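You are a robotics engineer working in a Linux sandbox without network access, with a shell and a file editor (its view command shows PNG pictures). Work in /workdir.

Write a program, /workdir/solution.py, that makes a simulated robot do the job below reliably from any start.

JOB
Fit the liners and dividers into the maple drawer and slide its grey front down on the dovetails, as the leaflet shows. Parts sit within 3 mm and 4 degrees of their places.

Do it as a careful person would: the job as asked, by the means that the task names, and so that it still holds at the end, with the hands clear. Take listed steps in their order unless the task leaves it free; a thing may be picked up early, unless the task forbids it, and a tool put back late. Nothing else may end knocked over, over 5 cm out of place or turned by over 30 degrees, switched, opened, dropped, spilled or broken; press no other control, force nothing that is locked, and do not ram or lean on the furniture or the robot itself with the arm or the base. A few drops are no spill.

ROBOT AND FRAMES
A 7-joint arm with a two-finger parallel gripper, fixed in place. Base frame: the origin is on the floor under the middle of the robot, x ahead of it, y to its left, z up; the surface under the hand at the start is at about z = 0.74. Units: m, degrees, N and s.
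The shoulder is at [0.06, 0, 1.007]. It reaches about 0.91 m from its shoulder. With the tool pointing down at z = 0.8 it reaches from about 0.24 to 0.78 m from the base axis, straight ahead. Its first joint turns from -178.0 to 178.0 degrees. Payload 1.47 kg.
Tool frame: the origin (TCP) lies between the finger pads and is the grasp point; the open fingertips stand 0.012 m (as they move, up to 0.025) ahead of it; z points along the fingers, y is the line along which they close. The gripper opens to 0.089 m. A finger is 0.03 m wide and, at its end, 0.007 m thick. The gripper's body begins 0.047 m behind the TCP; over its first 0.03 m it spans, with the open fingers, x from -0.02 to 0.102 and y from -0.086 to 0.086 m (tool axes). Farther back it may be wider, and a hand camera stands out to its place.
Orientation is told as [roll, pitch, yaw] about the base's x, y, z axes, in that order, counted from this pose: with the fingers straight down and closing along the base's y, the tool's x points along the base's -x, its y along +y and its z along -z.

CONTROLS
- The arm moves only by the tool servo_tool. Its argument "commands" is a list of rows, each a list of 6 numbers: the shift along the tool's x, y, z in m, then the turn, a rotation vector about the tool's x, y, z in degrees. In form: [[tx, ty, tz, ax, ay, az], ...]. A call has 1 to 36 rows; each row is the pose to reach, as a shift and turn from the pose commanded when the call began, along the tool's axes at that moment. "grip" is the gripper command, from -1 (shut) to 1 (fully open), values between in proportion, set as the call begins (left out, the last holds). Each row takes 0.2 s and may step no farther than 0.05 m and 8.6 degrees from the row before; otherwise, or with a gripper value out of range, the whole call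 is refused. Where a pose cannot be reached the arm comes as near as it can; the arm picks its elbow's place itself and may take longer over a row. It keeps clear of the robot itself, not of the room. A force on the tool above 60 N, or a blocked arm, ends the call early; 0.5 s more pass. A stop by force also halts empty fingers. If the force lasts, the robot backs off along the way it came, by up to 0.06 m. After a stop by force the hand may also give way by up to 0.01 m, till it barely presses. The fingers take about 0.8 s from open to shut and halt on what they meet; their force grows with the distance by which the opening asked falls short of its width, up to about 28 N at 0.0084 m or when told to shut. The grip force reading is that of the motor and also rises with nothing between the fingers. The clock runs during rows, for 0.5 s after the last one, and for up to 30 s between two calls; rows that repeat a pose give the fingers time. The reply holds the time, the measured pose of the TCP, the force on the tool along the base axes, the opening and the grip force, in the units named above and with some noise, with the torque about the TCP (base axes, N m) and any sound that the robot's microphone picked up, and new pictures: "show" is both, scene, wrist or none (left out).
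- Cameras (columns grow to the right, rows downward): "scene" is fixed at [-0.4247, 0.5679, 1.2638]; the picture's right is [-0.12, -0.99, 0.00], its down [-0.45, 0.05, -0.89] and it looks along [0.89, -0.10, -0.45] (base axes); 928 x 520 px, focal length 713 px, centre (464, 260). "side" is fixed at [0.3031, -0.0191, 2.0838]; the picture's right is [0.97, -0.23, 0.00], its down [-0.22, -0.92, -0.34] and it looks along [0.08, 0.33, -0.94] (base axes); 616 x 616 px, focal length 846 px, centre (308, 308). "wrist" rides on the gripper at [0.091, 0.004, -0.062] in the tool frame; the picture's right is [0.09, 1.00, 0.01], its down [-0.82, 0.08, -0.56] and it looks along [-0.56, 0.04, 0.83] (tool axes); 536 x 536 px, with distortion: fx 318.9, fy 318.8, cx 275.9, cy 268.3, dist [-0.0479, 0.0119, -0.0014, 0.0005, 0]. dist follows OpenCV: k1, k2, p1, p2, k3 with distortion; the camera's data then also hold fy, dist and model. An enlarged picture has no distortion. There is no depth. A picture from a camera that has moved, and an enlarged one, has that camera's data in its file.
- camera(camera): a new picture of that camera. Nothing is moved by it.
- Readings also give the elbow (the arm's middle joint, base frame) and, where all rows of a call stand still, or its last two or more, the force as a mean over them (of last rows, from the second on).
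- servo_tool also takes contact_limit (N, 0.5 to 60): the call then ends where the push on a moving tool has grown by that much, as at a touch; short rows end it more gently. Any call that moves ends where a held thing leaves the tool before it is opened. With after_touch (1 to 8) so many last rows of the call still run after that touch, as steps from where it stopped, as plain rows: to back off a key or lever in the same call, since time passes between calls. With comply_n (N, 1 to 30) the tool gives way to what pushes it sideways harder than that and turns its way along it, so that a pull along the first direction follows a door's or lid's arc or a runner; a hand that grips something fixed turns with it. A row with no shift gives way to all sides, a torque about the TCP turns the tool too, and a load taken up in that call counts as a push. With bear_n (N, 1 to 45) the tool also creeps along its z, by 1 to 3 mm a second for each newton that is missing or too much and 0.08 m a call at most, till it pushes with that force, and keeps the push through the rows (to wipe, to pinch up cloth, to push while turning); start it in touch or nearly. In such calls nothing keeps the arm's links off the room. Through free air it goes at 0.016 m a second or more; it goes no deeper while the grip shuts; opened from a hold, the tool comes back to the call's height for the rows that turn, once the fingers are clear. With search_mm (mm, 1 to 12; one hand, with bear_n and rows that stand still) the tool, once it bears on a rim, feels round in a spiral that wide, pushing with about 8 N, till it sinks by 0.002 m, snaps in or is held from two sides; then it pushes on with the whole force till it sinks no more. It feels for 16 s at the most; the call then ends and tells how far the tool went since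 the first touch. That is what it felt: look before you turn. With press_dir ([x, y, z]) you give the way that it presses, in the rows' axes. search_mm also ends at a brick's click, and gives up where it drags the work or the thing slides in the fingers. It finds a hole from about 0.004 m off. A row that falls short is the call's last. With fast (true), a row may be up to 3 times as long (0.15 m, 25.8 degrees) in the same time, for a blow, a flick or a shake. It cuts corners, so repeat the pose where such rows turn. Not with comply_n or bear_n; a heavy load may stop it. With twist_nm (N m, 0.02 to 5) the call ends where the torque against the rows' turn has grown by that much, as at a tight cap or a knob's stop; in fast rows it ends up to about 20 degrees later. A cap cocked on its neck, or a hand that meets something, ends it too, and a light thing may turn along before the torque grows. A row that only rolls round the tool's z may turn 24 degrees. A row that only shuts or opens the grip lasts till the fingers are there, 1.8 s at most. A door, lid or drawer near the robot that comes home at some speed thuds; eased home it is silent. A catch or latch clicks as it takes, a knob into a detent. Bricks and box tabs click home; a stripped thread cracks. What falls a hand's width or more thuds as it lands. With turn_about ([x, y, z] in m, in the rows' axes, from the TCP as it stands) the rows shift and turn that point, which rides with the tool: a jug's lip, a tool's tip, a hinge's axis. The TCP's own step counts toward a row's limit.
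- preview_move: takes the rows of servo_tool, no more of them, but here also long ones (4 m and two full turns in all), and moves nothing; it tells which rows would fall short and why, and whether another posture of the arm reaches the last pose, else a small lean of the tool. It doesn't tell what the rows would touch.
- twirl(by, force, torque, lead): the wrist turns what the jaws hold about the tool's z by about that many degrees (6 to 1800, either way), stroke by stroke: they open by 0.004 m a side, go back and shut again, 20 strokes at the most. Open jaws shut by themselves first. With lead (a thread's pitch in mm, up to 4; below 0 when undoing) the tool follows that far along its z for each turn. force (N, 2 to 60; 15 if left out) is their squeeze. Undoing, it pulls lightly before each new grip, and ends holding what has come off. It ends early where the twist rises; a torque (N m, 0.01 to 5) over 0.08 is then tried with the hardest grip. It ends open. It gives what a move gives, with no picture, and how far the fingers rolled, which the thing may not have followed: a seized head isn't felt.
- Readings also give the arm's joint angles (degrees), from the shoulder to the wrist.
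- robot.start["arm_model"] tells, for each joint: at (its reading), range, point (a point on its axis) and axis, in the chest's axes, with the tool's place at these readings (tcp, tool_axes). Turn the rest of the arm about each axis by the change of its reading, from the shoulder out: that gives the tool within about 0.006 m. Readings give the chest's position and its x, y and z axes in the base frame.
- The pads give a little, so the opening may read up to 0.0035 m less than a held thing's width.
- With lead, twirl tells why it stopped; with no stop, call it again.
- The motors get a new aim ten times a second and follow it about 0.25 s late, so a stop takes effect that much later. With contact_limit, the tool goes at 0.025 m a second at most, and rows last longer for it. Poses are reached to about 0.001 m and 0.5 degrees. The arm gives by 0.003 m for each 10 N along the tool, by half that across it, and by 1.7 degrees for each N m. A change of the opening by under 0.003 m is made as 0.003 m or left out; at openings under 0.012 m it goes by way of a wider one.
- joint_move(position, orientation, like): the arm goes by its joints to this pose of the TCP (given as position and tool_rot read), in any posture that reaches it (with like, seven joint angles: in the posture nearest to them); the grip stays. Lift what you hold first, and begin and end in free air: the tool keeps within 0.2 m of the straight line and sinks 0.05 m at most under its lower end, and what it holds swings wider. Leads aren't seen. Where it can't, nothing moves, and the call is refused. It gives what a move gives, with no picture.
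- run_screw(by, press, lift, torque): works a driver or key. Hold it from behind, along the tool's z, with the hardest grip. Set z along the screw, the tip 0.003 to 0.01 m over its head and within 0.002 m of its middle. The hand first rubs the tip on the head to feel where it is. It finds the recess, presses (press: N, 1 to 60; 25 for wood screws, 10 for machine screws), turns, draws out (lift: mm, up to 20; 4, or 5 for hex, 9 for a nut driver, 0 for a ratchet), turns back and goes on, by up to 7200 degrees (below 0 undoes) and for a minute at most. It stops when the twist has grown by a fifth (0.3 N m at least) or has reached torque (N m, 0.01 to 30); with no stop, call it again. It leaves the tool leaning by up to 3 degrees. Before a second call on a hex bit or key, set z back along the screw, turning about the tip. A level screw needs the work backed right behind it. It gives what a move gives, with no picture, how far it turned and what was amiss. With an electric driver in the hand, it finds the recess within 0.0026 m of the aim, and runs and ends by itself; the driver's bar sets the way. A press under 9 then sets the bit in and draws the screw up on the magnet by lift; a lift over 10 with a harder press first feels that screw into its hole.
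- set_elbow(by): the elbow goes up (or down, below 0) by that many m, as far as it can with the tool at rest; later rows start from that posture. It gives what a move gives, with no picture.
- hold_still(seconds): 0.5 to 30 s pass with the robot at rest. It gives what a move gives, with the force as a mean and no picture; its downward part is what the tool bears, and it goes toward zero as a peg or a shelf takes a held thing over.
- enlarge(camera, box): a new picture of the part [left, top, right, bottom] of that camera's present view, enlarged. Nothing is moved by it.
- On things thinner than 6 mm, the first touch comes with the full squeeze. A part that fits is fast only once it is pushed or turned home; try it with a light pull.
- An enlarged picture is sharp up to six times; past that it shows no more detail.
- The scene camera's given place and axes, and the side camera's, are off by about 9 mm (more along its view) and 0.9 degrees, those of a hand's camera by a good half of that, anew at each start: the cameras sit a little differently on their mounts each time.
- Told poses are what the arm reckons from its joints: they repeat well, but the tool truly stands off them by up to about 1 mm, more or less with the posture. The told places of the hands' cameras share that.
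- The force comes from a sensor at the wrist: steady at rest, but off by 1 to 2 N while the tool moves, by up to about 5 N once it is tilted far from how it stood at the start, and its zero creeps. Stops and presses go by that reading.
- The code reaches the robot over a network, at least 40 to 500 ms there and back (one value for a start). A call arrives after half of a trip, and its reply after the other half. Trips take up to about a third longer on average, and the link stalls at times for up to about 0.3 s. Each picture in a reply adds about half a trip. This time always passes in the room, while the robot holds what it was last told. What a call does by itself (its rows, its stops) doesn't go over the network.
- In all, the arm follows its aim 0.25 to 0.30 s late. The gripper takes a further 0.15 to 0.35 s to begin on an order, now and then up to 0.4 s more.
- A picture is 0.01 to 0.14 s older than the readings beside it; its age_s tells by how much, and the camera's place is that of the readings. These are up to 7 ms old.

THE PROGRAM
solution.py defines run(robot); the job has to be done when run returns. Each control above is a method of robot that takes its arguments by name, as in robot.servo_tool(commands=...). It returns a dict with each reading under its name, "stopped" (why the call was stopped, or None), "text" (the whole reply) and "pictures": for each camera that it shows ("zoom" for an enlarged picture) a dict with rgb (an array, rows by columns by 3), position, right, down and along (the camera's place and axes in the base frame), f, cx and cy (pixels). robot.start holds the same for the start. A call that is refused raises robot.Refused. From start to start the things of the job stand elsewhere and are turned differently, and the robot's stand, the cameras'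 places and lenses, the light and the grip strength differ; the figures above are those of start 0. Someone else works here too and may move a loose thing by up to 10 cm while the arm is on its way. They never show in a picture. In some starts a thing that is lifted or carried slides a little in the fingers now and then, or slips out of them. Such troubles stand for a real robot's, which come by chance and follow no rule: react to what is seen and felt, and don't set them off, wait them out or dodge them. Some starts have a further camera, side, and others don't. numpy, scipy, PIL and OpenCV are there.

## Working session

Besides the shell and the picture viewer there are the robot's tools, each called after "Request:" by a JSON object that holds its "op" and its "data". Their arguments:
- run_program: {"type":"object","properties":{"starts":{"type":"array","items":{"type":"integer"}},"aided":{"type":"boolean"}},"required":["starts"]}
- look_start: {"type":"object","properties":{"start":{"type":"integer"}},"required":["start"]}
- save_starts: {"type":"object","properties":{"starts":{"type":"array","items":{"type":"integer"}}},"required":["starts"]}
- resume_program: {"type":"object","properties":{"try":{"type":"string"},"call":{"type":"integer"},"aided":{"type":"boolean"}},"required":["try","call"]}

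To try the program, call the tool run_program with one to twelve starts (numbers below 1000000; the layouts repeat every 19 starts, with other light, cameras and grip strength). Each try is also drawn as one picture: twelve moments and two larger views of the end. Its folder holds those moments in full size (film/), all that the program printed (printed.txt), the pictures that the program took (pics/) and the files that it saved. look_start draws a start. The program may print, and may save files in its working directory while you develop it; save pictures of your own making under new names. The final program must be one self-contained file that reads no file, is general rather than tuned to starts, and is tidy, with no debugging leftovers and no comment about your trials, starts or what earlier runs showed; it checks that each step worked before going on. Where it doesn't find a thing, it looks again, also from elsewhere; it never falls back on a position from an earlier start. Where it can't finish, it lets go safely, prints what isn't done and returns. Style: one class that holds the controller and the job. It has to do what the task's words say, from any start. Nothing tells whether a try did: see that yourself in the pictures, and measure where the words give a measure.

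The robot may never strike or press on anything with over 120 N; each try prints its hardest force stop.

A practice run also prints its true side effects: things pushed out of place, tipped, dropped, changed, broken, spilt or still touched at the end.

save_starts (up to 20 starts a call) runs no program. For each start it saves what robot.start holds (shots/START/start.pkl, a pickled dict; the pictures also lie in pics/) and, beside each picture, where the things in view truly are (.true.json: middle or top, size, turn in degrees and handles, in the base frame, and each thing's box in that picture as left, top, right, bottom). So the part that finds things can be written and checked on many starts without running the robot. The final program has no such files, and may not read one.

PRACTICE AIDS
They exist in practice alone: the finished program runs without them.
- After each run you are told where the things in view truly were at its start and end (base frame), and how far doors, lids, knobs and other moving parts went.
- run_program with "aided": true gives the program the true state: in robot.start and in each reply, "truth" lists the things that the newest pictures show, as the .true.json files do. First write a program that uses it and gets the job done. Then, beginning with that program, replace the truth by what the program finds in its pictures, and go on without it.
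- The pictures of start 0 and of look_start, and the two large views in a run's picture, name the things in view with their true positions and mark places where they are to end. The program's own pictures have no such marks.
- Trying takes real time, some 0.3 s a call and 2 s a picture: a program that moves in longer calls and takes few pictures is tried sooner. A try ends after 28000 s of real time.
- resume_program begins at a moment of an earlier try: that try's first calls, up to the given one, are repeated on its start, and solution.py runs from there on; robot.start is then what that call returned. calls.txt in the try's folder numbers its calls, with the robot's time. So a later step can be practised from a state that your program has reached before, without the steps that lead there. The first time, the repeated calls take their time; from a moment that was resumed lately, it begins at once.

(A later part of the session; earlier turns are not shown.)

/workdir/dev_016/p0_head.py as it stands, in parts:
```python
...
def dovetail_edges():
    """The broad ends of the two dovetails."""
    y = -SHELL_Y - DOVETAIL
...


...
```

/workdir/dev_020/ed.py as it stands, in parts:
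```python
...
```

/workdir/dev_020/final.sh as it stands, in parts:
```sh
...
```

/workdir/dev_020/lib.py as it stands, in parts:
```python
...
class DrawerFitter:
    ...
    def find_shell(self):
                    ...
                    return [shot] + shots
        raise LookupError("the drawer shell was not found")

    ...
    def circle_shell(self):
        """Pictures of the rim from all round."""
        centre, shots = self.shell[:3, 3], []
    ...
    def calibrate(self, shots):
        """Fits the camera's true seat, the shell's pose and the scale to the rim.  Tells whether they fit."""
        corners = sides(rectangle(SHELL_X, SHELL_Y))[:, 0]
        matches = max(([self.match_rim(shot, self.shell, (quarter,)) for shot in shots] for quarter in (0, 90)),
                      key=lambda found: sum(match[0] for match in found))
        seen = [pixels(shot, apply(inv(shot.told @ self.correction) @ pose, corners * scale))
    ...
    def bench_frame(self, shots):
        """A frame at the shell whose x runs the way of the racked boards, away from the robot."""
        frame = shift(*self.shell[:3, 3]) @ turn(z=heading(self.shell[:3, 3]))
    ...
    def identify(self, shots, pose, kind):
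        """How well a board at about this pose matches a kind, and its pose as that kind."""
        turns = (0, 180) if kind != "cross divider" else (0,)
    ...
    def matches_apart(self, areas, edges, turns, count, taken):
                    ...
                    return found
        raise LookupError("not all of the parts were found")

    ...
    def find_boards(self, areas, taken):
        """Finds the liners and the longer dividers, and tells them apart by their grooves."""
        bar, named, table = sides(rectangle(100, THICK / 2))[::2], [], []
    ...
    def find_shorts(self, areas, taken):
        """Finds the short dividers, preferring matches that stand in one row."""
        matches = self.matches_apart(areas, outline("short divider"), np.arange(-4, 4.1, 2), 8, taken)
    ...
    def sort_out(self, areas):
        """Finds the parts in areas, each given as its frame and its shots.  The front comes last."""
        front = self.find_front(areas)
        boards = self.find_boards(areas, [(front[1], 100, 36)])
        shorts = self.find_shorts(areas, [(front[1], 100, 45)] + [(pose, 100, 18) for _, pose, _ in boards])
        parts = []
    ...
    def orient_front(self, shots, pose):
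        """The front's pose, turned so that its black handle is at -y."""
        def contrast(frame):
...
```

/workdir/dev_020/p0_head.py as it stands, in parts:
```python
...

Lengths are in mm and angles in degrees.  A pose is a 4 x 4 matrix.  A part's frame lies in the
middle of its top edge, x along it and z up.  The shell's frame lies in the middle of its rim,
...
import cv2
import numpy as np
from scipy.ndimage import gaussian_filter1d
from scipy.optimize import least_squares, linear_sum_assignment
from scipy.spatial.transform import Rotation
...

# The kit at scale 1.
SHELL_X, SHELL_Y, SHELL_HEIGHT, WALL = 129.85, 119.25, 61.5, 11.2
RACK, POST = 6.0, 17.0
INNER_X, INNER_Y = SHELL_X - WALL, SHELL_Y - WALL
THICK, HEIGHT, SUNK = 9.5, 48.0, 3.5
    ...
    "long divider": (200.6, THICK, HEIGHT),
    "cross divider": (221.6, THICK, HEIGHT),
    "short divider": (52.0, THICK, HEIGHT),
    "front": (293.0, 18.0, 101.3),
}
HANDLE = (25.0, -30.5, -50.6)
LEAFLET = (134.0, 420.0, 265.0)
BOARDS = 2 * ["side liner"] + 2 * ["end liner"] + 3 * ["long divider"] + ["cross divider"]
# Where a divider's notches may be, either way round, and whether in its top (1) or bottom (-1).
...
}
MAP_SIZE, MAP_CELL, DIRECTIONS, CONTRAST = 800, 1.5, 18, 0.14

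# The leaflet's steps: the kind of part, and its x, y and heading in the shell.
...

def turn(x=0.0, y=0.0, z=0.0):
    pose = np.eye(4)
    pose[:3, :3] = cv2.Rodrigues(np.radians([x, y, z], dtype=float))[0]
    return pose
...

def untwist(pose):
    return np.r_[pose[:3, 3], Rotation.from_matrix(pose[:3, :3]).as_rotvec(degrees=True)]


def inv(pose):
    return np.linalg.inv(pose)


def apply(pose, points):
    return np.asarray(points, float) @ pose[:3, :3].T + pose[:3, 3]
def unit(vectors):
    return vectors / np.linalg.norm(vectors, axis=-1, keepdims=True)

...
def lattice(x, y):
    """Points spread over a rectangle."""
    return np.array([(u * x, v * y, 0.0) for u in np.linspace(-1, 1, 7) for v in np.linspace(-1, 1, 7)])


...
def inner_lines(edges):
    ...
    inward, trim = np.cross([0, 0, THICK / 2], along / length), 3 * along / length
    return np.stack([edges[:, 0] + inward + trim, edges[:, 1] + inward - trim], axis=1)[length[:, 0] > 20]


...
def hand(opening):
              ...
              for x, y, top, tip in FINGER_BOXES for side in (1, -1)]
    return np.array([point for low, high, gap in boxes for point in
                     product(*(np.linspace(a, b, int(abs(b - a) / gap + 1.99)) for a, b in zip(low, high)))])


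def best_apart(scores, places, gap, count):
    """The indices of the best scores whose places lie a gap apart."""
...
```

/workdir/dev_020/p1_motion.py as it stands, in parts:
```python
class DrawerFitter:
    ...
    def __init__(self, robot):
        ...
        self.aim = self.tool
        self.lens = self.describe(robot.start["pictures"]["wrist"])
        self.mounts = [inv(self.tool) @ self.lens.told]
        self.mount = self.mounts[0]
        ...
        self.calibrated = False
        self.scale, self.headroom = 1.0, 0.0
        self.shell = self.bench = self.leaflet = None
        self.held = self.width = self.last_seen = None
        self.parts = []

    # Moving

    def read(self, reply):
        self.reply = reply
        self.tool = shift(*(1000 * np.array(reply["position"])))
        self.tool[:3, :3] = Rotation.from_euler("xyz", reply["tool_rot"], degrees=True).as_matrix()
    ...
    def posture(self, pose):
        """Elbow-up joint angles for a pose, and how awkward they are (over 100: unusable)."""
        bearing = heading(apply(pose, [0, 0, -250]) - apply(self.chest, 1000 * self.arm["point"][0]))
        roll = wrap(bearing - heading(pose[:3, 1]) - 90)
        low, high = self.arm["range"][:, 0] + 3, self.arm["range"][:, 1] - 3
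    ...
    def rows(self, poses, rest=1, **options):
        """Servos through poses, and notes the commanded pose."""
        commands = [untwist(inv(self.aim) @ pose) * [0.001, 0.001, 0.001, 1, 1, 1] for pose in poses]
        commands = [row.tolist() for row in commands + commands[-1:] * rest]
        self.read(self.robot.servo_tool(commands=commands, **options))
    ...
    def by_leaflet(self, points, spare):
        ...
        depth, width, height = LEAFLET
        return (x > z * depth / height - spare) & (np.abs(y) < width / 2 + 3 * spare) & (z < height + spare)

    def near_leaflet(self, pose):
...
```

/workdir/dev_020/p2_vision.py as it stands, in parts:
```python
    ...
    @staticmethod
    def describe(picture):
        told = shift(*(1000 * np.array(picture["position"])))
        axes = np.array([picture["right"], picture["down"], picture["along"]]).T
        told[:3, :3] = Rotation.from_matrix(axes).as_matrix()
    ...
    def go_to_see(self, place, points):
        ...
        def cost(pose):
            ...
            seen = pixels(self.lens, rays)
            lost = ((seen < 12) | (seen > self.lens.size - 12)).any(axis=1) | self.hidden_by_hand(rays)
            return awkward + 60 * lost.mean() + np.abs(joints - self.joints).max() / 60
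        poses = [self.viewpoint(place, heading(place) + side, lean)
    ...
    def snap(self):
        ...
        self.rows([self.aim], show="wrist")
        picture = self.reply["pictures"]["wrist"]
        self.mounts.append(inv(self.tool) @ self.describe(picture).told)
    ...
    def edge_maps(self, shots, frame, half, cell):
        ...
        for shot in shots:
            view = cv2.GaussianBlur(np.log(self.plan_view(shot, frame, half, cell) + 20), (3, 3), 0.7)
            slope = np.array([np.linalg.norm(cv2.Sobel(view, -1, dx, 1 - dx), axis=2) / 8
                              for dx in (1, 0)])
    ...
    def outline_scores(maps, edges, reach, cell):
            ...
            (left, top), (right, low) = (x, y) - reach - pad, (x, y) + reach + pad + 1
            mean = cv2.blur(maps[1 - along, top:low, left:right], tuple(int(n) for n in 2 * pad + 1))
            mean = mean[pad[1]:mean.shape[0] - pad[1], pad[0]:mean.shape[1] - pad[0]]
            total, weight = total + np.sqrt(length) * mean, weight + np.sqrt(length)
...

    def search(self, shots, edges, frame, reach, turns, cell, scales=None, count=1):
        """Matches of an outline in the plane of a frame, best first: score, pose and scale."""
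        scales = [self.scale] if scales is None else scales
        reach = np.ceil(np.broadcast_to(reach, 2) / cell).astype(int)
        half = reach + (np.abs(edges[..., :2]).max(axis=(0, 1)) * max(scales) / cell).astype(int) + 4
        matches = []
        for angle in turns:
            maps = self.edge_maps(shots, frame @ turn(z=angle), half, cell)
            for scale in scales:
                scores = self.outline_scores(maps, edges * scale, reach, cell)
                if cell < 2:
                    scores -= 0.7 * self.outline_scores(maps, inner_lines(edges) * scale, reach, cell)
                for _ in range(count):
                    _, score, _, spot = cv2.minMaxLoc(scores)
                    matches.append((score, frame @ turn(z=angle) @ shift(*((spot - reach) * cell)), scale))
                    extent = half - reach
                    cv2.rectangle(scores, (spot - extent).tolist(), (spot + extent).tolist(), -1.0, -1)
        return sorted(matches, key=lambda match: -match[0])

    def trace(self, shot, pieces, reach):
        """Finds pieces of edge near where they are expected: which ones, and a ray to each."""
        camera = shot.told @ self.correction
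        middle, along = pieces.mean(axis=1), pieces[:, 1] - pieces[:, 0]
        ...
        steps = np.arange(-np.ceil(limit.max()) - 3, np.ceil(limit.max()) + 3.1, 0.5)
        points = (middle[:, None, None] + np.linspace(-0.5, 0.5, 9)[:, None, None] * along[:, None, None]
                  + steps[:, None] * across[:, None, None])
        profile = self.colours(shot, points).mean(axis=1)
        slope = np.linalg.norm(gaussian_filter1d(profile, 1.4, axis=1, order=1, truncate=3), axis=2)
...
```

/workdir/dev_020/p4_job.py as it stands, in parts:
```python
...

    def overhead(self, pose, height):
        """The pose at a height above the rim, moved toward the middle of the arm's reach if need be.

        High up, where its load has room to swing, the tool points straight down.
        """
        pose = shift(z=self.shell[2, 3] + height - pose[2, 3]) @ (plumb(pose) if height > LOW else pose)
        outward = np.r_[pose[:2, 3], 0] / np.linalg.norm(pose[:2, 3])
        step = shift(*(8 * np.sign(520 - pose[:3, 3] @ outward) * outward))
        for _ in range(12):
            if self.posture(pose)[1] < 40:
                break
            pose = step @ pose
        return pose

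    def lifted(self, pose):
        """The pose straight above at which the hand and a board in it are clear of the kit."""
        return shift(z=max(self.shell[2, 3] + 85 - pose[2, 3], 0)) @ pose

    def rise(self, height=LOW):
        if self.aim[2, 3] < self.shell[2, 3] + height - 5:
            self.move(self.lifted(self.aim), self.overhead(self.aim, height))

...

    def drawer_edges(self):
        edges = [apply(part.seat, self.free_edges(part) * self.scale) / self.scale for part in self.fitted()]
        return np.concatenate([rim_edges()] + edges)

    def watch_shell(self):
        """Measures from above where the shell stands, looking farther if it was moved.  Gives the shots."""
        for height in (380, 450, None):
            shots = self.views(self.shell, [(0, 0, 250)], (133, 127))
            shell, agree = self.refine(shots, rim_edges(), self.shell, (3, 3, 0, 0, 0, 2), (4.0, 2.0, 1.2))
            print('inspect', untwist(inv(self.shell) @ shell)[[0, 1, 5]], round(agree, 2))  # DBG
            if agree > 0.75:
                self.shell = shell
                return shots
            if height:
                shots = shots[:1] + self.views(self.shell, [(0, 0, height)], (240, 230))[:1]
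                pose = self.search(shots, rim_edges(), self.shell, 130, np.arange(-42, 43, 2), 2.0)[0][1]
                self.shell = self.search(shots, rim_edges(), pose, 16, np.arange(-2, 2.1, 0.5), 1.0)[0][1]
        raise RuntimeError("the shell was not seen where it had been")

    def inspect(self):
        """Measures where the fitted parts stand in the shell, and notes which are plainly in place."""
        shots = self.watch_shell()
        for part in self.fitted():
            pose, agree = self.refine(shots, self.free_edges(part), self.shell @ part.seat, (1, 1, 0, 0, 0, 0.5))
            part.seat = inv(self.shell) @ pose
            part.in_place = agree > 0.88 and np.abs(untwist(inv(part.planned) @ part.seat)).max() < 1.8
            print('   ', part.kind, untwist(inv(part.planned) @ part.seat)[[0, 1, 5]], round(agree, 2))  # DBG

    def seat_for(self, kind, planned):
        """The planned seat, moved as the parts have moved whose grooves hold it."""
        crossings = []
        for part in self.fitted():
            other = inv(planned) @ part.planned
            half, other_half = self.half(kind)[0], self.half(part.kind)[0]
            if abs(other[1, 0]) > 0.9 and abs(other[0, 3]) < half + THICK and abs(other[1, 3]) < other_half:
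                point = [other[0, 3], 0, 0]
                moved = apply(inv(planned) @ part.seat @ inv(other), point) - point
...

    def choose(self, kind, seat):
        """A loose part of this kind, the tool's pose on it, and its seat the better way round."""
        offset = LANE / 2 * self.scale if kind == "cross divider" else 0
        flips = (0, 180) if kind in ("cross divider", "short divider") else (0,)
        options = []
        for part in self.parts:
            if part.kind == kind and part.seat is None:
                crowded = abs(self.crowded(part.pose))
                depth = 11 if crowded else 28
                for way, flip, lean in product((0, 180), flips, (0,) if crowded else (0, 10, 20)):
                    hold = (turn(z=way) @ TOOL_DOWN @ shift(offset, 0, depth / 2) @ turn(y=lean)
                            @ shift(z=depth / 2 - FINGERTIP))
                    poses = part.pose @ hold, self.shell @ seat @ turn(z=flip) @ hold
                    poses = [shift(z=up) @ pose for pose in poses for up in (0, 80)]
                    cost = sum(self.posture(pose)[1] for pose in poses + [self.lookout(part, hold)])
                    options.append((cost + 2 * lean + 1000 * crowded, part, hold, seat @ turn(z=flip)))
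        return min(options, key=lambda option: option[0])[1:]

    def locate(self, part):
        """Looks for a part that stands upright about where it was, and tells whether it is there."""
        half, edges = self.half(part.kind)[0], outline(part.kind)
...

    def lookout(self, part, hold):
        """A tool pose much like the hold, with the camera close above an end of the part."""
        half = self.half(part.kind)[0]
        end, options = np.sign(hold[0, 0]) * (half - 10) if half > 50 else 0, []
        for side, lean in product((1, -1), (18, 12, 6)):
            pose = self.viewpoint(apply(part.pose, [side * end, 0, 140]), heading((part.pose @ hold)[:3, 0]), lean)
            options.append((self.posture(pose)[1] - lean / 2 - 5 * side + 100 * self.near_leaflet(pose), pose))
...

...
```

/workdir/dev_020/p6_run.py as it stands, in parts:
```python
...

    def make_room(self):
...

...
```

```bash
cd /workdir/dev && cat > /tmp/e1.py <<'EOF'
from ed import *
f='p0_head.py'
sub(f,'''Lengths are in mm and''','''The hand camera is calibrated on the shell's rim.  It then finds the racked parts, which are told
apart by their grooves.  Each part is lowered into its seat by feel and checked by sight.  A part
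that has slipped or was moved is searched for and stood on a rack again.

Lengths are in mm and''')
sub(f,'''    return np.array([(u * x, v * y, 0.0) for u in np.linspace(-1, 1, 7) for v in np.linspace(-1, 1, 7)])
''','''    return np.array([(u * x, v * y, 0.0) for u, v in product(np.linspace(-1, 1, 7), repeat=2)])
''')
sub(f,'''    return np.stack([edges[:, 0] + inward + trim, edges[:, 1] + inward - trim], axis=1)[length[:, 0] > 20]
''','''    lines = np.stack([edges[:, 0] + inward + trim, edges[:, 1] + inward - trim], axis=1)
    return lines[length[:, 0] > 20]
''')
sub(f,'''    return np.array([point for low, high, gap in boxes for point in
                     product(*(np.linspace(a, b, int(abs(b - a) / gap + 1.99)) for a, b in zip(low, high)))])
''','''    grids = ([np.linspace(a, b, int(abs(b - a) / gap + 1.99)) for a, b in zip(low, high)]
             for low, high, gap in boxes)
    return np.array([point for grid in grids for point in product(*grid)])
''')
sub(f,'''HANDLE = (25.0, -30.5, -50.6)
LEAFLET = (134.0, 420.0, 265.0)
''','''HANDLE = (25.0, -30.5, -50.6)  # Half its length, and its y and z on the front.
LEAFLET = (134.0, 420.0, 265.0)  # Depth from its foot to its ridge, width and height.
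''')
sub(f,'''RACK, POST = 6.0, 17.0
''','''RACK, POST = 6.0, 17.0  # Heights of a rack's plate, and of the posts on it.
''')
sub(f,'''MAP_SIZE, MAP_CELL, DIRECTIONS, CONTRAST = 800, 1.5, 18, 0.14
''','''# Height maps, and the number of directions and least contrast of a picture's straight edges.
MAP_SIZE, MAP_CELL = 800, 1.5
DIRECTIONS, CONTRAST = 18, 0.14
''')
sub(f,'''def turn(x=0.0, y=0.0, z=0.0):
''','''def turn(x=0.0, y=0.0, z=0.0):
    """The pose of a rotation vector."""
''')
sub(f,'''def untwist(pose):
''','''def untwist(pose):
    """The shift and rotation vector of a pose."""
''')
sub(f,'''def inv(pose):
    return np.linalg.inv(pose)


''','')
sub(f,'''import numpy as np
''','''import numpy as np
from numpy.linalg import inv, norm
''')

f='p1_motion.py'
sub(f,'''        bearing = heading(apply(pose, [0, 0, -250]) - apply(self.chest, 1000 * self.arm["point"][0]))
''','''        shoulder = apply(self.chest, 1000 * self.arm["point"][0])
        bearing = heading(apply(pose, [0, 0, -250]) - shoulder)
''')
sub(f,'''        commands = [untwist(inv(self.aim) @ pose) * [0.001, 0.001, 0.001, 1, 1, 1] for pose in poses]
''','''        commands = [untwist(inv(self.aim) @ pose) / [1000, 1000, 1000, 1, 1, 1] for pose in poses]
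''')
sub(f,'''        """Servos through poses, and notes the commanded pose."""
''','''        """Servos through poses and notes the commanded one.  Tells whether the tool got there."""
''')
sub(f,'''        return (x > z * depth / height - spare) & (np.abs(y) < width / 2 + 3 * spare) & (z < height + spare)
''','''        behind = x > z * depth / height - spare
        return behind & (np.abs(y) < width / 2 + 3 * spare) & (z < height + spare)
''')
sub(f,'''    def read(self, reply):
''','''    def read(self, reply):
        """Takes the readings from a reply."""
''')
sub(f,'''        self.lens = self.describe(robot.start["pictures"]["wrist"])
''','''        # The hand camera's told seat on the tool, and how its true seat differs.
        self.lens = self.describe(robot.start["pictures"]["wrist"])
''')
sub(f,'''        self.scale, self.headroom = 1.0, 0.0
        self.shell = self.bench = self.leaflet = None
        self.held = self.width = self.last_seen = None
        self.parts = []
''','''        # The kit.  The headroom is what a board that stands on its end adds to its height.
        self.scale, self.headroom = 1.0, 0.0
        self.shell = self.bench = self.leaflet = self.last_seen = None
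        self.parts = []
        # The pose of the held part in the tool's frame, and its width between the fingers.
        self.held = self.width = None
''')

f='p2_vision.py'
sub(f,'''    def describe(picture):
''','''    def describe(picture):
        """A shot: a picture with the told pose and the lens of its camera."""
''')
sub(f,'''            lost = ((seen < 12) | (seen > self.lens.size - 12)).any(axis=1) | self.hidden_by_hand(rays)
''','''            outside = ((seen < 12) | (seen > self.lens.size - 12)).any(axis=1)
            lost = outside | self.hidden_by_hand(rays)
''')
sub(f,'''            view = cv2.GaussianBlur(np.log(self.plan_view(shot, frame, half, cell) + 20), (3, 3), 0.7)
''','''            view = np.log(self.plan_view(shot, frame, half, cell) + 20)
            view = cv2.GaussianBlur(view, (3, 3), 0.7)
''')
sub(f,'''            mean = cv2.blur(maps[1 - along, top:low, left:right], tuple(int(n) for n in 2 * pad + 1))
''','''            mean = cv2.blur(maps[1 - along, top:low, left:right], (2 * pad + 1).tolist())
''')
method(f,'search','''
    def search(self, shots, edges, frame, reach, turns, cell, scales=None, count=1):
        """Matches of an outline in the plane of a frame, best first: score, pose and scale."""
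        scales = [self.scale] if scales is None else scales
        reach = np.ceil(np.broadcast_to(reach, 2) / cell).astype(int)
        size = (np.abs(edges[..., :2]).max(axis=(0, 1)) * max(scales) / cell).astype(int) + 4
        plain, matches = inner_lines(edges), []
        for angle in turns:
            turned = frame @ turn(z=angle)
            maps = self.edge_maps(shots, turned, reach + size, cell)
            for scale in scales:
                scores = self.outline_scores(maps, edges * scale, reach, cell)
                if cell < 2:
                    scores -= 0.7 * self.outline_scores(maps, plain * scale, reach, cell)
                for _ in range(count):
                    _, score, _, spot = cv2.minMaxLoc(scores)
                    matches.append((score, turned @ shift(*((spot - reach) * cell)), scale))
                    cv2.rectangle(scores, (spot - size).tolist(), (spot + size).tolist(), -1.0, -1)
        return sorted(matches, key=lambda match: -match[0])
''')
EOF
PYTHONPATH=. python3 /tmp/e1.py
sed -i 's/np\.linalg\.norm(/norm(/g' p[0-9]_*.py
cat > /tmp/e1.py <<'EOF'
from ed import *
f='p2_vision.py'
sub(f,'''        points = (middle[:, None, None] + np.linspace(-0.5, 0.5, 9)[:, None, None] * along[:, None, None]
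                  + steps[:, None] * across[:, None, None])
''','''        points = middle[:, None] + np.linspace(-0.5, 0.5, 9)[:, None] * along[:, None]
        points = points[:, :, None] + steps[:, None] * across[:, None, None]
''')
sub(f,'''        """Finds pieces of edge near where they are expected: which ones, and a ray to each."""
''','''        """Looks for pieces of edge near where they are expected.

        Gives which ones were found, a ray to each, and which ones were in full view.
        """
''')
EOF
PYTHONPATH=. python3 /tmp/e1.py
cat > p3_survey.py <<'EOF'

    # Finding the kit

    def find_shell(self):
        """Looks down where the scene camera points, then to either side.  Gives the shots."""
        scene = self.describe(self.robot.start["pictures"]["scene"]).told
        rim = TABLE + SHELL_HEIGHT
        focus = scene[:3, 3] + scene[:3, 2] * (rim - scene[2, 3]) / scene[2, 2]
        for side in (0, 35, -35, 70, -70, 15, -15, 105, -105):
            bearing = heading(focus) + side
            place = apply(turn(z=bearing), [640, 0, rim + 470])
            if not self.swing(self.viewpoint(place, bearing, 8)):
                continue
            shot, frame = self.snap(), turn(z=bearing) @ shift(500, 0, rim)
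            matches = self.search([shot], rim_edges(), frame, (220, 320), np.arange(0, 180, 3), 3.0,
                                  scales=np.arange(0.91, 1.1, 0.02))
            score, self.shell, self.scale = self.match_rim(shot, matches[0][1], (0, 90))
            print('shell', score, untwist(self.shell), self.scale)  # DBG
            if score > 0.3:
                shots = self.circle_shell()
                if len(shots) > 3 and self.calibrate(shots):
                    return [shot] + shots
        raise LookupError("the drawer shell was not found")

    def match_rim(self, shot, pose, quarters):
        """The best match of the rim near a pose, or near that pose turned by these angles."""
        turns = np.add.outer(quarters, np.arange(-2.1, 2.2, 0.7)).ravel()
        scales = np.arange(0.87, 1.12, 0.008)
        return self.search([shot], rim_edges(), pose, 32, turns, 1.2, scales)[0]

    def circle_shell(self):
        """Pictures of the rim from all round."""
        centre, shots = self.shell[:3, 3], []
        for side, out, across, height, lean in CIRCLE:
            bearing = heading(centre) + side
            place = centre + apply(turn(z=bearing), [out, across, height])
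            if self.swing(self.viewpoint(place, bearing, lean)):
                shots.append(self.snap())
        return shots

    def calibrate(self, shots):
        """Fits the camera's true seat, the shell's pose and the scale to the rim.

        Tells whether the rim's edges agree with them.
        """
        corners, pieces = sides(rectangle(SHELL_X, SHELL_Y))[:, 0], chop(rim_edges(), 20, 14)
        ways = [[self.match_rim(shot, self.shell, (way,)) for shot in shots] for way in (0, 90)]
        matches = max(ways, key=lambda found: sum(match[0] for match in found))
        seen = [pixels(shot, apply(inv(shot.told @ self.correction) @ pose, corners * scale))
                for shot, (_, pose, scale) in zip(shots, matches)]

        def unpack(x):
            return twist(x[:6]), shift(*x[6:9]) @ turn(z=x[9]), x[10]

        def prior(x):
            return [x[:3] / 8, x[3:6] / 0.8]

        def corner_misses(x):
            correction, shell, scale = unpack(x)
            placed = apply(shell, corners * scale)
            return np.concatenate(prior(x) + [
                (pixels(shot, apply(inv(shot.told @ correction), placed)) - at).ravel()
                for shot, at in zip(shots, seen)])

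        def edge_misses(x):
            correction, shell, scale = unpack(x)
            placed = apply(shell, pieces * scale)
            return np.concatenate(prior(x) + [
                self.misses(shot, shot.told @ correction, placed[found], rays[found])
                for shot, (found, rays, _) in zip(shots, traces)])

        x = np.r_[untwist(self.correction), self.shell[:3, 3], heading(matches[0][1][:3, 0]), 1.0]
        fit = least_squares(corner_misses, x, loss="soft_l1", x_scale="jac")
        for reach in (3.0, 2.0, 1.5):
            self.correction, self.shell, self.scale = unpack(fit.x)
            expected = apply(self.shell, pieces * self.scale)
            traces = [self.trace(shot, expected, reach) for shot in shots]
            fit = least_squares(edge_misses, fit.x, loss="cauchy", f_scale=0.4, x_scale="jac")
        self.correction, self.shell, self.scale = unpack(fit.x)
        print('cal', np.round([m[0] for m in matches], 2), fit.x.round(3), len(fit.fun), np.median(np.abs(fit.fun)))  # DBG
        agree = self.refine(shots, rim_edges(), self.shell, (1, 1, 0, 0, 0, 0.5))[1]
        print('agree', agree)  # DBG
        self.calibrated = agree > 0.7
        if not self.calibrated:
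            self.correction = np.eye(4)
        return self.calibrated

    def orient_shell(self, shots):
        """The shell's pose, turned so that the dovetails, with their shaded flanks, are at -y."""
        points = self.scale * np.array([
            [[(side * (SHELL_X - WALL / 2 - inward), -SHELL_Y - out, -1.5) for out in (2, 3, 4)]
             for inward in (0, 6.3)] for side in (1, -1)])

        def shade(frame):
            colours = np.array([self.colours(shot, apply(frame, points)) for shot in shots])
            light = np.log(colours.mean(axis=(3, 4)) + 20)
            print('dovetails', np.nanmedian(light[..., 0] - light[..., 1]))  # DBG
            return np.nanmedian(np.append(light[..., 0] - light[..., 1], 0))
        return max((self.shell, self.shell @ turn(z=180)), key=shade)

    def bench_frame(self, shots):
        """A frame at the shell whose x runs the way of the racked boards, away from the robot."""
        frame = shift(*self.shell[:3, 3]) @ turn(z=heading(self.shell[:3, 3]))
        frame = frame @ shift(z=RACK + (HEIGHT - SHELL_HEIGHT) * self.scale)
        x, y = np.meshgrid(2.0 * np.arange(-100, 101), 2.0 * np.arange(-200, 201))
        beside = (np.hypot(x, y) > 190) & (np.abs(x) < 0.6 * np.abs(y))
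        votes = np.zeros(180)
        for shot in shots:
            view = np.log(self.plan_view(shot, frame, (100, 200), 2.0).mean(axis=2) + 20)
            view = cv2.GaussianBlur(view, (5, 5), 1.0)
            slope = np.nan_to_num(cv2.Scharr(view, -1, 1, 0) + 1j * cv2.Scharr(view, -1, 0, 1)) ** 2
            slope = (cv2.blur(slope.real, (9, 9)) + 1j * cv2.blur(slope.imag, (9, 9)))[beside]
            votes += np.histogram(wrap(2 * np.angle(slope, deg=True)) / 4, 180, (-45, 45),
                                  weights=np.sqrt(np.abs(slope)))[0]
        return frame @ turn(z=gaussian_filter1d(votes, 2, mode="wrap").argmax() / 2 - 44.75)

    def find_leaflet(self, shots):
        """The frame in the middle of the leaflet's foot, where wood gives way to white paper."""
        matches = []
        for angle in range(-10, 11, 2):
            frame = self.bench @ shift(190, 0, -RACK - HEIGHT * self.scale) @ turn(z=angle)
            views = np.log([self.plan_view(shot, frame, (40, 200), 2.0) + 20 for shot in shots])
            pale = views[..., 2] - views[..., 0]
            step = np.nan_to_num(pale[..., 4:] - pale[..., :-4]).clip(-0.2, 0.2).sum(axis=0)
            step = cv2.blur(step, (1, int(LEAFLET[1] / 2)), borderType=cv2.BORDER_CONSTANT)
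            _, score, _, (x, y) = cv2.minMaxLoc(step)
            matches.append((score, frame @ shift(2.0 * (x - 38), 2.0 * (y - 200))))
        return max(matches, key=lambda match: match[0])[1]

    def matches_apart(self, areas, edges, turns, count, taken):
        """The best matches (score, pose, shots) that lie clear of each other and of taken places.

        A taken place is given as its pose, its half length and the gap to keep beside it.
        """
        half, found = edges.max(), []
        matches = [(score, pose, shots) for frame, shots in areas for score, pose, _ in
                   self.search(shots, edges, frame, (230 - half, 150), turns, 0.8, count=40)]
        for score, pose, shots in sorted(matches, key=lambda match: -match[0]):
            if all((np.abs((inv(other) @ pose)[:2, 3]) > (x + half - 5, y)).any()
                   for other, x, y in taken):
                found.append((score, pose, shots))
                taken = taken + [(pose, half, 18)]
                if len(found) == count:
                    return found
        raise LookupError("not all of the parts were found")

    def find_front(self, areas):
        """Finds the front, which may stand on a rack's plate or on the table."""
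        top, turns = (SIZES["front"][2] - HEIGHT) * self.scale, np.arange(-3, 3.1, 0.5)
        matches = []
        for (frame, shots), lower in product(areas, (0, RACK)):
            plane = frame @ shift(z=top - lower)
            score, pose, _ = self.search(shots, outline("front"), plane, (130, 150), turns, 1.2)[0]
            matches.append((score, pose, shots))
        return "front", *max(matches, key=lambda match: match[0])[1:]

    def identify(self, shots, pose, kind):
        """How well a board at about this pose matches a kind, and its pose as that kind."""
        turns = (0, 180) if kind != "cross divider" else (0,)
        return self.search(shots, outline(kind), pose, (30, 1), turns, 0.5)[0][:2]

    def find_boards(self, areas, taken):
        """Finds the liners and the longer dividers, and tells them apart by their grooves."""
        bar, turns = sides(rectangle(100, THICK / 2))[::2], np.arange(-2, 2.1, 0.5)
        named, table = [], []
        for _, pose, shots in self.matches_apart(areas, bar, turns, len(BOARDS) + 4, taken):
            pose = self.refine(shots, bar, pose, (0, 2, 1, 0, 0, 1))[0]
            options = {kind: self.identify(shots, pose, kind) for kind in set(BOARDS)}
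            best = max(options, key=lambda kind: options[kind][0])
            agree = self.refine(shots, outline(best), options[best][1], (2, 2, 2, 0, 0, 2))[1]
            named.append([(kind, options[kind][1], shots) for kind in BOARDS])
            table.append([options[kind][0] + agree for kind in BOARDS])
        print('table', np.max(table, 1).round(2))  # DBG
        rows, columns = linear_sum_assignment(table, maximize=True)
        return [named[row][column] for row, column in zip(rows, columns)]

    def find_shorts(self, areas, taken):
        """Finds the short dividers, preferring matches that stand in one row."""
        def merit(four):
            across = [(inv(self.bench) @ pose)[1, 3] for _, pose, _ in four]
            out_of_row = np.abs(across - np.median(across)) > 10
            return sum(match[0] for match in four) - 0.2 * out_of_row.sum()

        kind = "short divider"
        matches = self.matches_apart(areas, outline(kind), np.arange(-4, 4.1, 2), 8, taken)
        print('shorts', np.round([m[0] for m in matches], 2), np.round(sorted(merit(f) for f in combinations(matches, 4))[-2:], 2))  # DBG
        return [(kind, *match[1:]) for match in max(combinations(matches, 4), key=merit)]

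    def sort_out(self, areas):
        """Finds the parts in areas, each given as its frame and its shots.  The front comes last.

        A loose part stands at its pose, unless it is astray.  A fitted one has a seat in the shell.
        """
        front = self.find_front(areas)
        boards = self.find_boards(areas, [(front[1], 100, 36)])
        taken = [(front[1], 100, 45)] + [(pose, 100, 18) for _, pose, _ in boards]
        parts = []
        for kind, pose, shots in boards + self.find_shorts(areas, taken) + [front]:
            pose, agree = self.refine(shots, outline(kind), pose, (2, 2, 2, 0, 0, 2), (3, 2, 1.2))
            print('  part', kind, untwist(inv(self.bench) @ pose)[[0, 1, 2, 5]], round(agree, 2))  # DBG
            parts.append(SimpleNamespace(kind=kind, pose=pose, home=pose, astray=agree < 0.8,
                                         step=None, planned=None, seat=None, in_place=False))
        return parts

    def orient_front(self, shots, pose):
        """The front's pose, turned so that its black handle is at -y."""
        bars = self.scale * np.array([[(x + aside, *HANDLE[1:]) for x in np.linspace(-12, 12, 9)]
                                      for aside in (0, -45, 45)])

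        def contrast(frame):
            points, ratios = apply(frame, bars), []
            for shot in shots:
                light = np.log(self.colours(shot, points).mean(axis=(1, 2)) + 20)
                hidden = self.screened(shot, points, [("front", frame)])
                if np.isfinite(light).all() and not hidden.any():
                    ratios.append(light[1:].min() - light[0])
            print('handle', np.round(ratios, 2))  # DBG
            return np.mean(ratios) if ratios else 0.2
        return max((pose, pose @ turn(z=180)), key=contrast)

    def survey(self):
        """Finds the shell and the parts.  If one is in doubt, it looks from other places, too."""
        self.move(shift(z=max(0, TABLE + 380 - self.aim[2, 3])) @ self.aim, grip=-0.9)
        shots = self.find_shell()
        self.shell = self.orient_shell(shots[1:])
        self.bench = self.last_seen = self.bench_frame(shots[:2]) @ shift(25)
        self.leaflet = self.find_leaflet(shots)
        areas = [(self.bench @ shift(y=270 * side), []) for side in (1, -1)]
        for x, z in ((25, 230), (-50, 280)):
            spots = np.array([(-x, -70, z), (x, -15, z), (-x, 40, z), (x, 95, z)])
            for (frame, shots), side in zip(areas, (1, -1)):
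                shots += self.views(frame, spots * (1, side, 1), (130, 100))
            self.parts = self.sort_out(areas)
            if not any(part.astray for part in self.parts):
                break
        front = self.parts[-1]
        front.pose = self.orient_front([shot for _, shots in areas for shot in shots], front.pose)
EOF
sed -i 's/^# The kit at scale 1\.$/# About how high the bench is.  It only guides the first look.\nTABLE = 740.0\n\n&/' p0_head.py
grep -n '.\{101,\}' p[0-46]_*.py | grep -v DBG
```

```text
p4_job.py:5:        """The pose at a height above the rim, moved toward the middle of the arm's reach if need be.
p4_job.py:9:        pose = shift(z=self.shell[2, 3] + height - pose[2, 3]) @ (plumb(pose) if height > LOW else pose)
p4_job.py:79:        edges = [apply(part.seat, self.free_edges(part) * self.scale) / self.scale for part in self.fitted()]
p4_job.py:83:        """Measures from above where the shell stands, looking farther if it was moved.  Gives the shots."""
p4_job.py:86:            shell, agree = self.refine(shots, rim_edges(), self.shell, (3, 3, 0, 0, 0, 2), (4.0, 2.0, 1.2))
p4_job.py:93:                pose = self.search(shots, rim_edges(), self.shell, 130, np.arange(-42, 43, 2), 2.0)[0][1]
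p4_job.py:94:                self.shell = self.search(shots, rim_edges(), pose, 16, np.arange(-2, 2.1, 0.5), 1.0)[0][1]
p4_job.py:98:        """Measures where the fitted parts stand in the shell, and notes which are plainly in place."""
p4_job.py:101:            pose, agree = self.refine(shots, self.free_edges(part), self.shell @ part.seat, (1, 1, 0, 0, 0, 0.5))
p4_job.py:103:            part.in_place = agree > 0.88 and np.abs(untwist(inv(part.planned) @ part.seat)).max() < 1.8
p4_job.py:112:            if abs(other[1, 0]) > 0.9 and abs(other[0, 3]) < half + THICK and abs(other[1, 3]) < other_half:
p4_job.py:145:                    options.append((cost + 2 * lean + 1000 * crowded, part, hold, seat @ turn(z=flip)))
p4_job.py:149:        """Looks for a part that stands upright about where it was, and tells whether it is there."""
p4_job.py:168:            pose = self.viewpoint(apply(part.pose, [side * end, 0, 140]), heading((part.pose @ hold)[:3, 0]), lean)
p4_job.py:169:            options.append((self.posture(pose)[1] - lean / 2 - 5 * side + 100 * self.near_leaflet(pose), pose))
p4_job.py:179:                         for x in (-half, half) for y in (-2.4, -0.8, 0.8, 2.4) if abs(x - eye) < 50])
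p4_job.py:189:        """Lifts a part out of its slot.  One that stands by the front is first tipped away from it."""
p4_job.py:204:        self.move(pose @ shift(z=25) @ inv(self.held), upright @ shift(0, -9 * side, 55) @ inv(self.held), step=4)
p4_job.py:244:        """Presses a divider that is held off its middle on top of the others, so that it hangs level."""
p4_job.py:263:        """Lowers the held part into its seat and lets go.  Tells whether it was felt to go all the way.
p4_job.py:267:        entry = {"front": SHELL_HEIGHT, "side liner": HEIGHT + SUNK}.get(part.kind, HEIGHT) * self.scale
p4_job.py:270:        above = self.shell @ seat @ shift(aside * np.sign(self.held[0, 0]), 0, entry + 28) @ inv(self.held)
p4_job.py:280:            return frame @ shift(along, across, up) @ turn(z=np.degrees(skew / half)) @ inv(self.held)
p4_job.py:283:            """The chance, for each place of the gap, that the part clears it at this share of its half length."""
p4_job.py:290:        gaps = rng.normal(size=(3000, 3)) * rng.choice([0.4, 0.4, 1.0], (3000, 1)) * (1.3, 1, half / 250)
p4_job.py:294:                     or self.lower(tool(-5)[2, 3], zero, 2.5, 0.8 if part.kind == "cross divider" else 1.5))
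p4_job.py:297:            at = (inv(self.held)[0, 3] - 1000 * (load[3:] @ frame[:3, 1]) / max(load[2], 0.1)) / half
p4_job.py:302:            belief *= 1 - 0.95 * passes(np.array([x, y, np.radians(yaw) * half]), np.clip(at, -1, 1))
p4_job.py:310:        face = self.shell @ seat @ shift(0, THICK / 2 * self.scale + 16, FINGERTIP - 1 - HEIGHT * self.scale)
p4_job.py:323:        """Presses with shut fingers where a part's top belongs.  Tells whether it is there, at its full depth."""
p4_job.py:326:        tool = self.easiest([top @ turn(z=way) @ TOOL_DOWN @ shift(z=-FINGERTIP) for way in (0, 180)])
p4_job.py:353:        """Checks that these parts sit in their places: by sight, and where that leaves doubt, by touch."""
p6_run.py:21:        """Slides the empty shell a little, by one of its walls, if the front would come down on a rack."""
p6_run.py:29:            gap = min(self.clearance(shell @ front, outline("front")), self.clearance(shell, rim_edges()) + 3, 8)
p6_run.py:32:        offset = max((shift(x, y) @ turn(z=yaw / 2) for x, y, yaw in product(range(-20, 21, 4), repeat=3)), key=merit)
p6_run.py:35:                 for side, wall in zip(range(0, 360, 90), 2 * (SHELL_Y, SHELL_X)) for way in (0, 180)]
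p6_run.py:37:                   key=lambda pose: self.posture(pose)[1] + 1000 * (not self.has_room(heights, pose, WALL + 10)))
p6_run.py:49:        """Works through the leaflet.  After a setback, it puts things in order and starts the step afresh."""
```

```bash
cd /workdir/dev && cat > /tmp/e1.py <<'EOF'
from ed import *
f='p4_job.py'
method(f,'overhead','''
    def overhead(self, pose, height):
        """The pose at a height above the rim, moved toward easier reach if need be.

        High up, where its load has room to swing, the tool points straight down.
        """
        pose = plumb(pose) if height > LOW else pose
        pose = shift(z=self.shell[2, 3] + height - pose[2, 3]) @ pose
        outward = unit(np.r_[pose[:2, 3], 0])
        step = shift(*(8 * np.sign(520 - pose[:3, 3] @ outward) * outward))
        for _ in range(12):
            if self.posture(pose)[1] < 40:
                break
            pose = step @ pose
        return pose
''')
sub(f,'''    def rise(self, height=LOW):
''','''    def rise(self, height=LOW):
        """Goes up to a carrying height."""
''')
method(f,'drawer_edges','''
    def drawer_edges(self):
        """The edges of the rim and of the fitted parts, in the shell's frame at scale 1."""
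        edges = [apply(part.seat, self.free_edges(part) * self.scale) / self.scale
                 for part in self.fitted()]
        return np.concatenate([rim_edges()] + edges)
''')
method(f,'watch_shell','''
    def watch_shell(self):
        """Measures where the shell stands, looking farther if it was moved.  Gives the shots."""
        rim = rim_edges()
        for height in (380, 450, None):
            shots = self.views(self.shell, [(0, 0, 250)], (133, 127))
            shell, agree = self.refine(shots, rim, self.shell, (3, 3, 0, 0, 0, 2), (4, 2, 1.2))
            print('inspect', untwist(inv(self.shell) @ shell)[[0, 1, 5]], round(agree, 2))  # DBG
            if agree > 0.75:
                self.shell = shell
                return shots
            if height:
                shots = shots[:1] + self.views(self.shell, [(0, 0, height)], (240, 230))[:1]
                pose = self.search(shots, rim, self.shell, 130, np.arange(-42, 43, 2), 2.0)[0][1]
                self.shell = self.search(shots, rim, pose, 16, np.arange(-2, 2.1, 0.5), 1.0)[0][1]
        raise RuntimeError("the shell was not seen where it had been")
''')
method(f,'inspect','''
    def inspect(self):
        """Measures where the fitted parts stand in the shell, and notes which are in place."""
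        shots = self.watch_shell()
        for part in self.fitted():
            pose, agree = self.refine(shots, self.free_edges(part), self.shell @ part.seat,
                                      (1, 1, 0, 0, 0, 0.5))
            part.seat = inv(self.shell) @ pose
            offset = untwist(inv(part.planned) @ part.seat)
            part.in_place = agree > 0.88 and np.abs(offset).max() < 1.8
            print('   ', part.kind, offset[[0, 1, 5]], round(agree, 2))  # DBG
''')
sub(f,'''            half, other_half = self.half(kind)[0], self.half(part.kind)[0]
            if abs(other[1, 0]) > 0.9 and abs(other[0, 3]) < half + THICK and abs(other[1, 3]) < other_half:
''','''            reach = self.half(kind)[0] + THICK, self.half(part.kind)[0]
            if abs(other[1, 0]) > 0.9 and (np.abs(other[:2, 3]) < reach).all():
''')
method(f,'choose','''
    def choose(self, kind, seat):
        """A loose part of this kind, the tool's pose on it, and its seat the better way round."""
        offset = LANE / 2 * self.scale if kind == "cross divider" else 0
        flips = (0, 180) if kind in ("cross divider", "short divider") else (0,)
        seats, options = [seat @ turn(z=flip) for flip in flips], []
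        for part in self.parts:
            if part.kind != kind or part.seat is not None:
                continue
            crowded = abs(self.crowded(part.pose))
            depth, leans = (11, (0,)) if crowded else (28, (0, 10, 20))
            for way, goal, lean in product((0, 180), seats, leans):
                hold = (turn(z=way) @ TOOL_DOWN @ shift(offset, 0, depth / 2) @ turn(y=lean)
                        @ shift(z=depth / 2 - FINGERTIP))
                ends = part.pose @ hold, self.shell @ goal @ hold
                poses = [shift(z=up) @ pose for pose in ends for up in (0, 80)]
                cost = sum(self.posture(pose)[1] for pose in poses + [self.lookout(part, hold)])
                options.append((cost + 2 * lean + 1000 * crowded, part, hold, goal))
        return min(options, key=lambda option: option[0])[1:]
''')
sub(f,'Looks for a part that stands upright about where it was, and tells whether it is there.','Looks whether a part stands upright about where it was, and notes its pose.')
method(f,'lookout','''
    def lookout(self, part, hold):
        """A tool pose much like the hold, with the camera close above an end of the part."""
        half, bearing = self.half(part.kind)[0], heading((part.pose @ hold)[:3, 0])
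        end, options = np.sign(hold[0, 0]) * (half - 10) if half > 50 else 0, []
        for side, lean in product((1, -1), (18, 12, 6)):
            pose = self.viewpoint(apply(part.pose, [side * end, 0, 140]), bearing, lean)
            cost = self.posture(pose)[1] - lean / 2 - 5 * side + 100 * self.near_leaflet(pose)
            options.append((cost, pose))
        return min(options, key=lambda option: option[0])[1]
''')
sub(f,'''        ends = np.array([[(x, y - 1.6, 0), (x, y + 1.6, 0)]
                         for x in (-half, half) for y in (-2.4, -0.8, 0.8, 2.4) if abs(x - eye) < 50])
''','''        ends = np.array([[(x, y - 1.6, 0), (x, y + 1.6, 0)] for x in (-half, half)
                         for y in (-2.4, -0.8, 0.8, 2.4) if abs(x - eye) < 50])
''')
sub(f,'Lifts a part out of its slot.  One that stands by the front is first tipped away from it.','Lifts a part out of its slot.  One beside the front is first tipped away from it.')
sub(f,'''        self.move(pose @ shift(z=25) @ inv(self.held), upright @ shift(0, -9 * side, 55) @ inv(self.held), step=4)
''','''        drawn, lifted = pose @ shift(z=25), upright @ shift(0, -9 * side, 55)
        self.move(drawn @ inv(self.held), lifted @ inv(self.held), step=4)
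''')
sub(f,'Presses a divider that is held off its middle on top of the others, so that it hangs level.','Presses a divider that is held off its middle onto the others, so that it is level.')
method(f,'insert','''
    def bring(self, part, seat, entry):
        """Takes the held part above its seat.  Gives the seat's pose as it is seen from there."""
        aside = {"front": 0, "short divider": 0, "cross divider": 10}.get(part.kind, 32)
        above = self.shell @ seat @ shift(aside * np.sign(self.held[0, 0]), 0, entry + 28)
        if part.kind == "cross divider":
            self.square_up(seat)
            self.move(above @ inv(self.held))
        else:
            self.travel(above @ inv(self.held))
        return self.align(part) @ seat

    @staticmethod
    def passes(kind, offsets, at):
        """The chance that a part clears its gap at this share of its half length.

        An offset says how far it is off the gap: along, across, and at its ends by its skew.
        """
        along, across, skew = np.moveaxis(offsets, -1, 0)
        along = along * np.sign(at) if abs(at) > 0.7 and kind in BOARDS else np.abs(along)
        return expit((0.8 - along) / 0.15) * expit((0.7 - np.abs(across + at * skew)) / 0.15)

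    def insert(self, part, seat):
        """Lowers the held part into its seat and lets go.  Tells whether it was felt to go home.

        Where it catches, the likeliest place of the gap that is not yet ruled out is tried next.
        """
        kind, half = part.kind, self.half(part.kind)[0]
        entry = {"front": SHELL_HEIGHT, "side liner": HEIGHT + SUNK}.get(kind, HEIGHT) * self.scale
        pace = 0.8 if kind == "cross divider" else 1.5
        frame = self.bring(part, seat, entry)

        def tool(up, along=0.0, across=0.0, skew=0.0):
            pose = frame @ shift(along, across, up) @ turn(z=np.degrees(skew / half))
            return pose @ inv(self.held)

        zero = self.poise(tool(entry + 26))
        rng = np.random.default_rng(0)
        gaps = rng.normal(size=(3000, 3)) * (1.3, 1, half / 250)
        gaps *= rng.choice([0.4, 0.4, 1.0], (len(gaps), 1))
        belief = np.ones(len(gaps))
        for _ in range(20 if kind == "front" else 10):
            bears = (self.lower(tool(entry - 7)[2, 3], zero, 0.9, 0.6)
                     or self.lower(tool(-5)[2, 3], zero, 2.5, pace))
            x, y, up, _, _, yaw = untwist(inv(frame) @ self.tool @ self.held)
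            print('  try %.2f %.2f %.2f up %.1f' % (x, y, yaw, up), bears, self.opening)  # DBG
            if up < 20:
                self.let_go()
                return bears and up < 1.5
            load = self.wrench - zero
            lever = 1000 * (load[3:] @ frame[:3, 1]) / max(load[2], 0.1)
            caught_at = np.clip((inv(self.held)[0, 3] - lever) / half, -1, 1)
            belief *= 1 - 0.95 * self.passes(kind, (x, y, np.radians(yaw) * half) - gaps, caught_at)
            trials = gaps[rng.choice(len(gaps), 150, p=belief / belief.sum()), None]
            chances = self.passes(kind, trials - gaps, -1) * self.passes(kind, trials - gaps, 1)
            best = trials[np.argmax(chances @ belief), 0]
            self.rows(2 * [shift(z=3) @ self.aim] + [tool(up + 2.5, *best)])
        raise RuntimeError("it would not go in")
''')
sub(f,'''        face = self.shell @ seat @ shift(0, THICK / 2 * self.scale + 16, FINGERTIP - 1 - HEIGHT * self.scale)
''','''        foot = self.shell @ seat @ shift(0, THICK / 2 * self.scale, -HEIGHT * self.scale)
        face = foot @ shift(0, 16, FINGERTIP - 1)
''')
sub(f,'''Presses with shut fingers where a part's top belongs.  Tells whether it is there, at its full depth.''','''Presses with shut fingers where a part's top belongs.  Tells whether it is there.''')
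sub(f,'''        tool = self.easiest([top @ turn(z=way) @ TOOL_DOWN @ shift(z=-FINGERTIP) for way in (0, 180)])
''','''        tool = self.easiest([top @ shift(z=FINGERTIP) @ turn(z=way) @ TOOL_DOWN
                             for way in (0, 180)])
''')
sub(f,'Checks that these parts sit in their places: by sight, and where that leaves doubt, by touch.','Checks that these parts sit in their places: by sight, and if in doubt, by touch.')

f='p6_run.py'
method(f,'make_room','''
    def wall_hold(self):
        """A tool pose on the middle of one of the shell's walls."""
        heights = cv2.dilate(self.relief(), np.ones((3, 3)))
        walls = [self.shell @ turn(z=side) @ shift(0, (out - WALL / 2) * self.scale)
                 for side, out in zip(range(0, 360, 90), 2 * (SHELL_Y, SHELL_X))]

        def cost(tool):
            return self.posture(tool)[1] + 1000 * (not self.has_room(heights, tool, WALL + 10))
        return min((wall @ turn(z=way) @ TOOL_DOWN for wall in walls for way in (0, 180)), key=cost)

    def make_room(self):
        """Slides the empty shell a little if the front would come down on a rack."""
        def room(shell):
            return self.clearance(shell @ self.planned_seat(STEPS[-1]), outline("front"))

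        def merit(offset):
            shell = self.shell @ offset
            gap = min(room(shell), self.clearance(shell, rim_edges()) + 3, 8)
            return 5 * gap - norm(untwist(offset) * (1, 1, 1, 3, 3, 3))

        print('room', room(self.shell))  # DBG
        if room(self.shell) > 2.5:
            return
        steps = product(range(-20, 21, 4), repeat=3)
        offset = max((shift(x, y) @ turn(z=yaw / 2) for x, y, yaw in steps), key=merit)
        tool = self.wall_hold()
        print(' slide', untwist(offset), untwist(inv(self.bench) @ tool)[:3])  # DBG
        self.travel(shift(z=45) @ tool, grip=grip(WALL + 10))
        self.lower(tool[2, 3], self.poise(self.aim), 2, 3)
        self.clasp(self.shell, WALL * self.scale)
        self.shell = self.shell @ offset
        self.move(self.shell @ inv(self.held), step=1, rest=0, contact_limit=12)
        print(' slid', self.reply['stopped'], self.wrench)  # DBG
        self.let_go()
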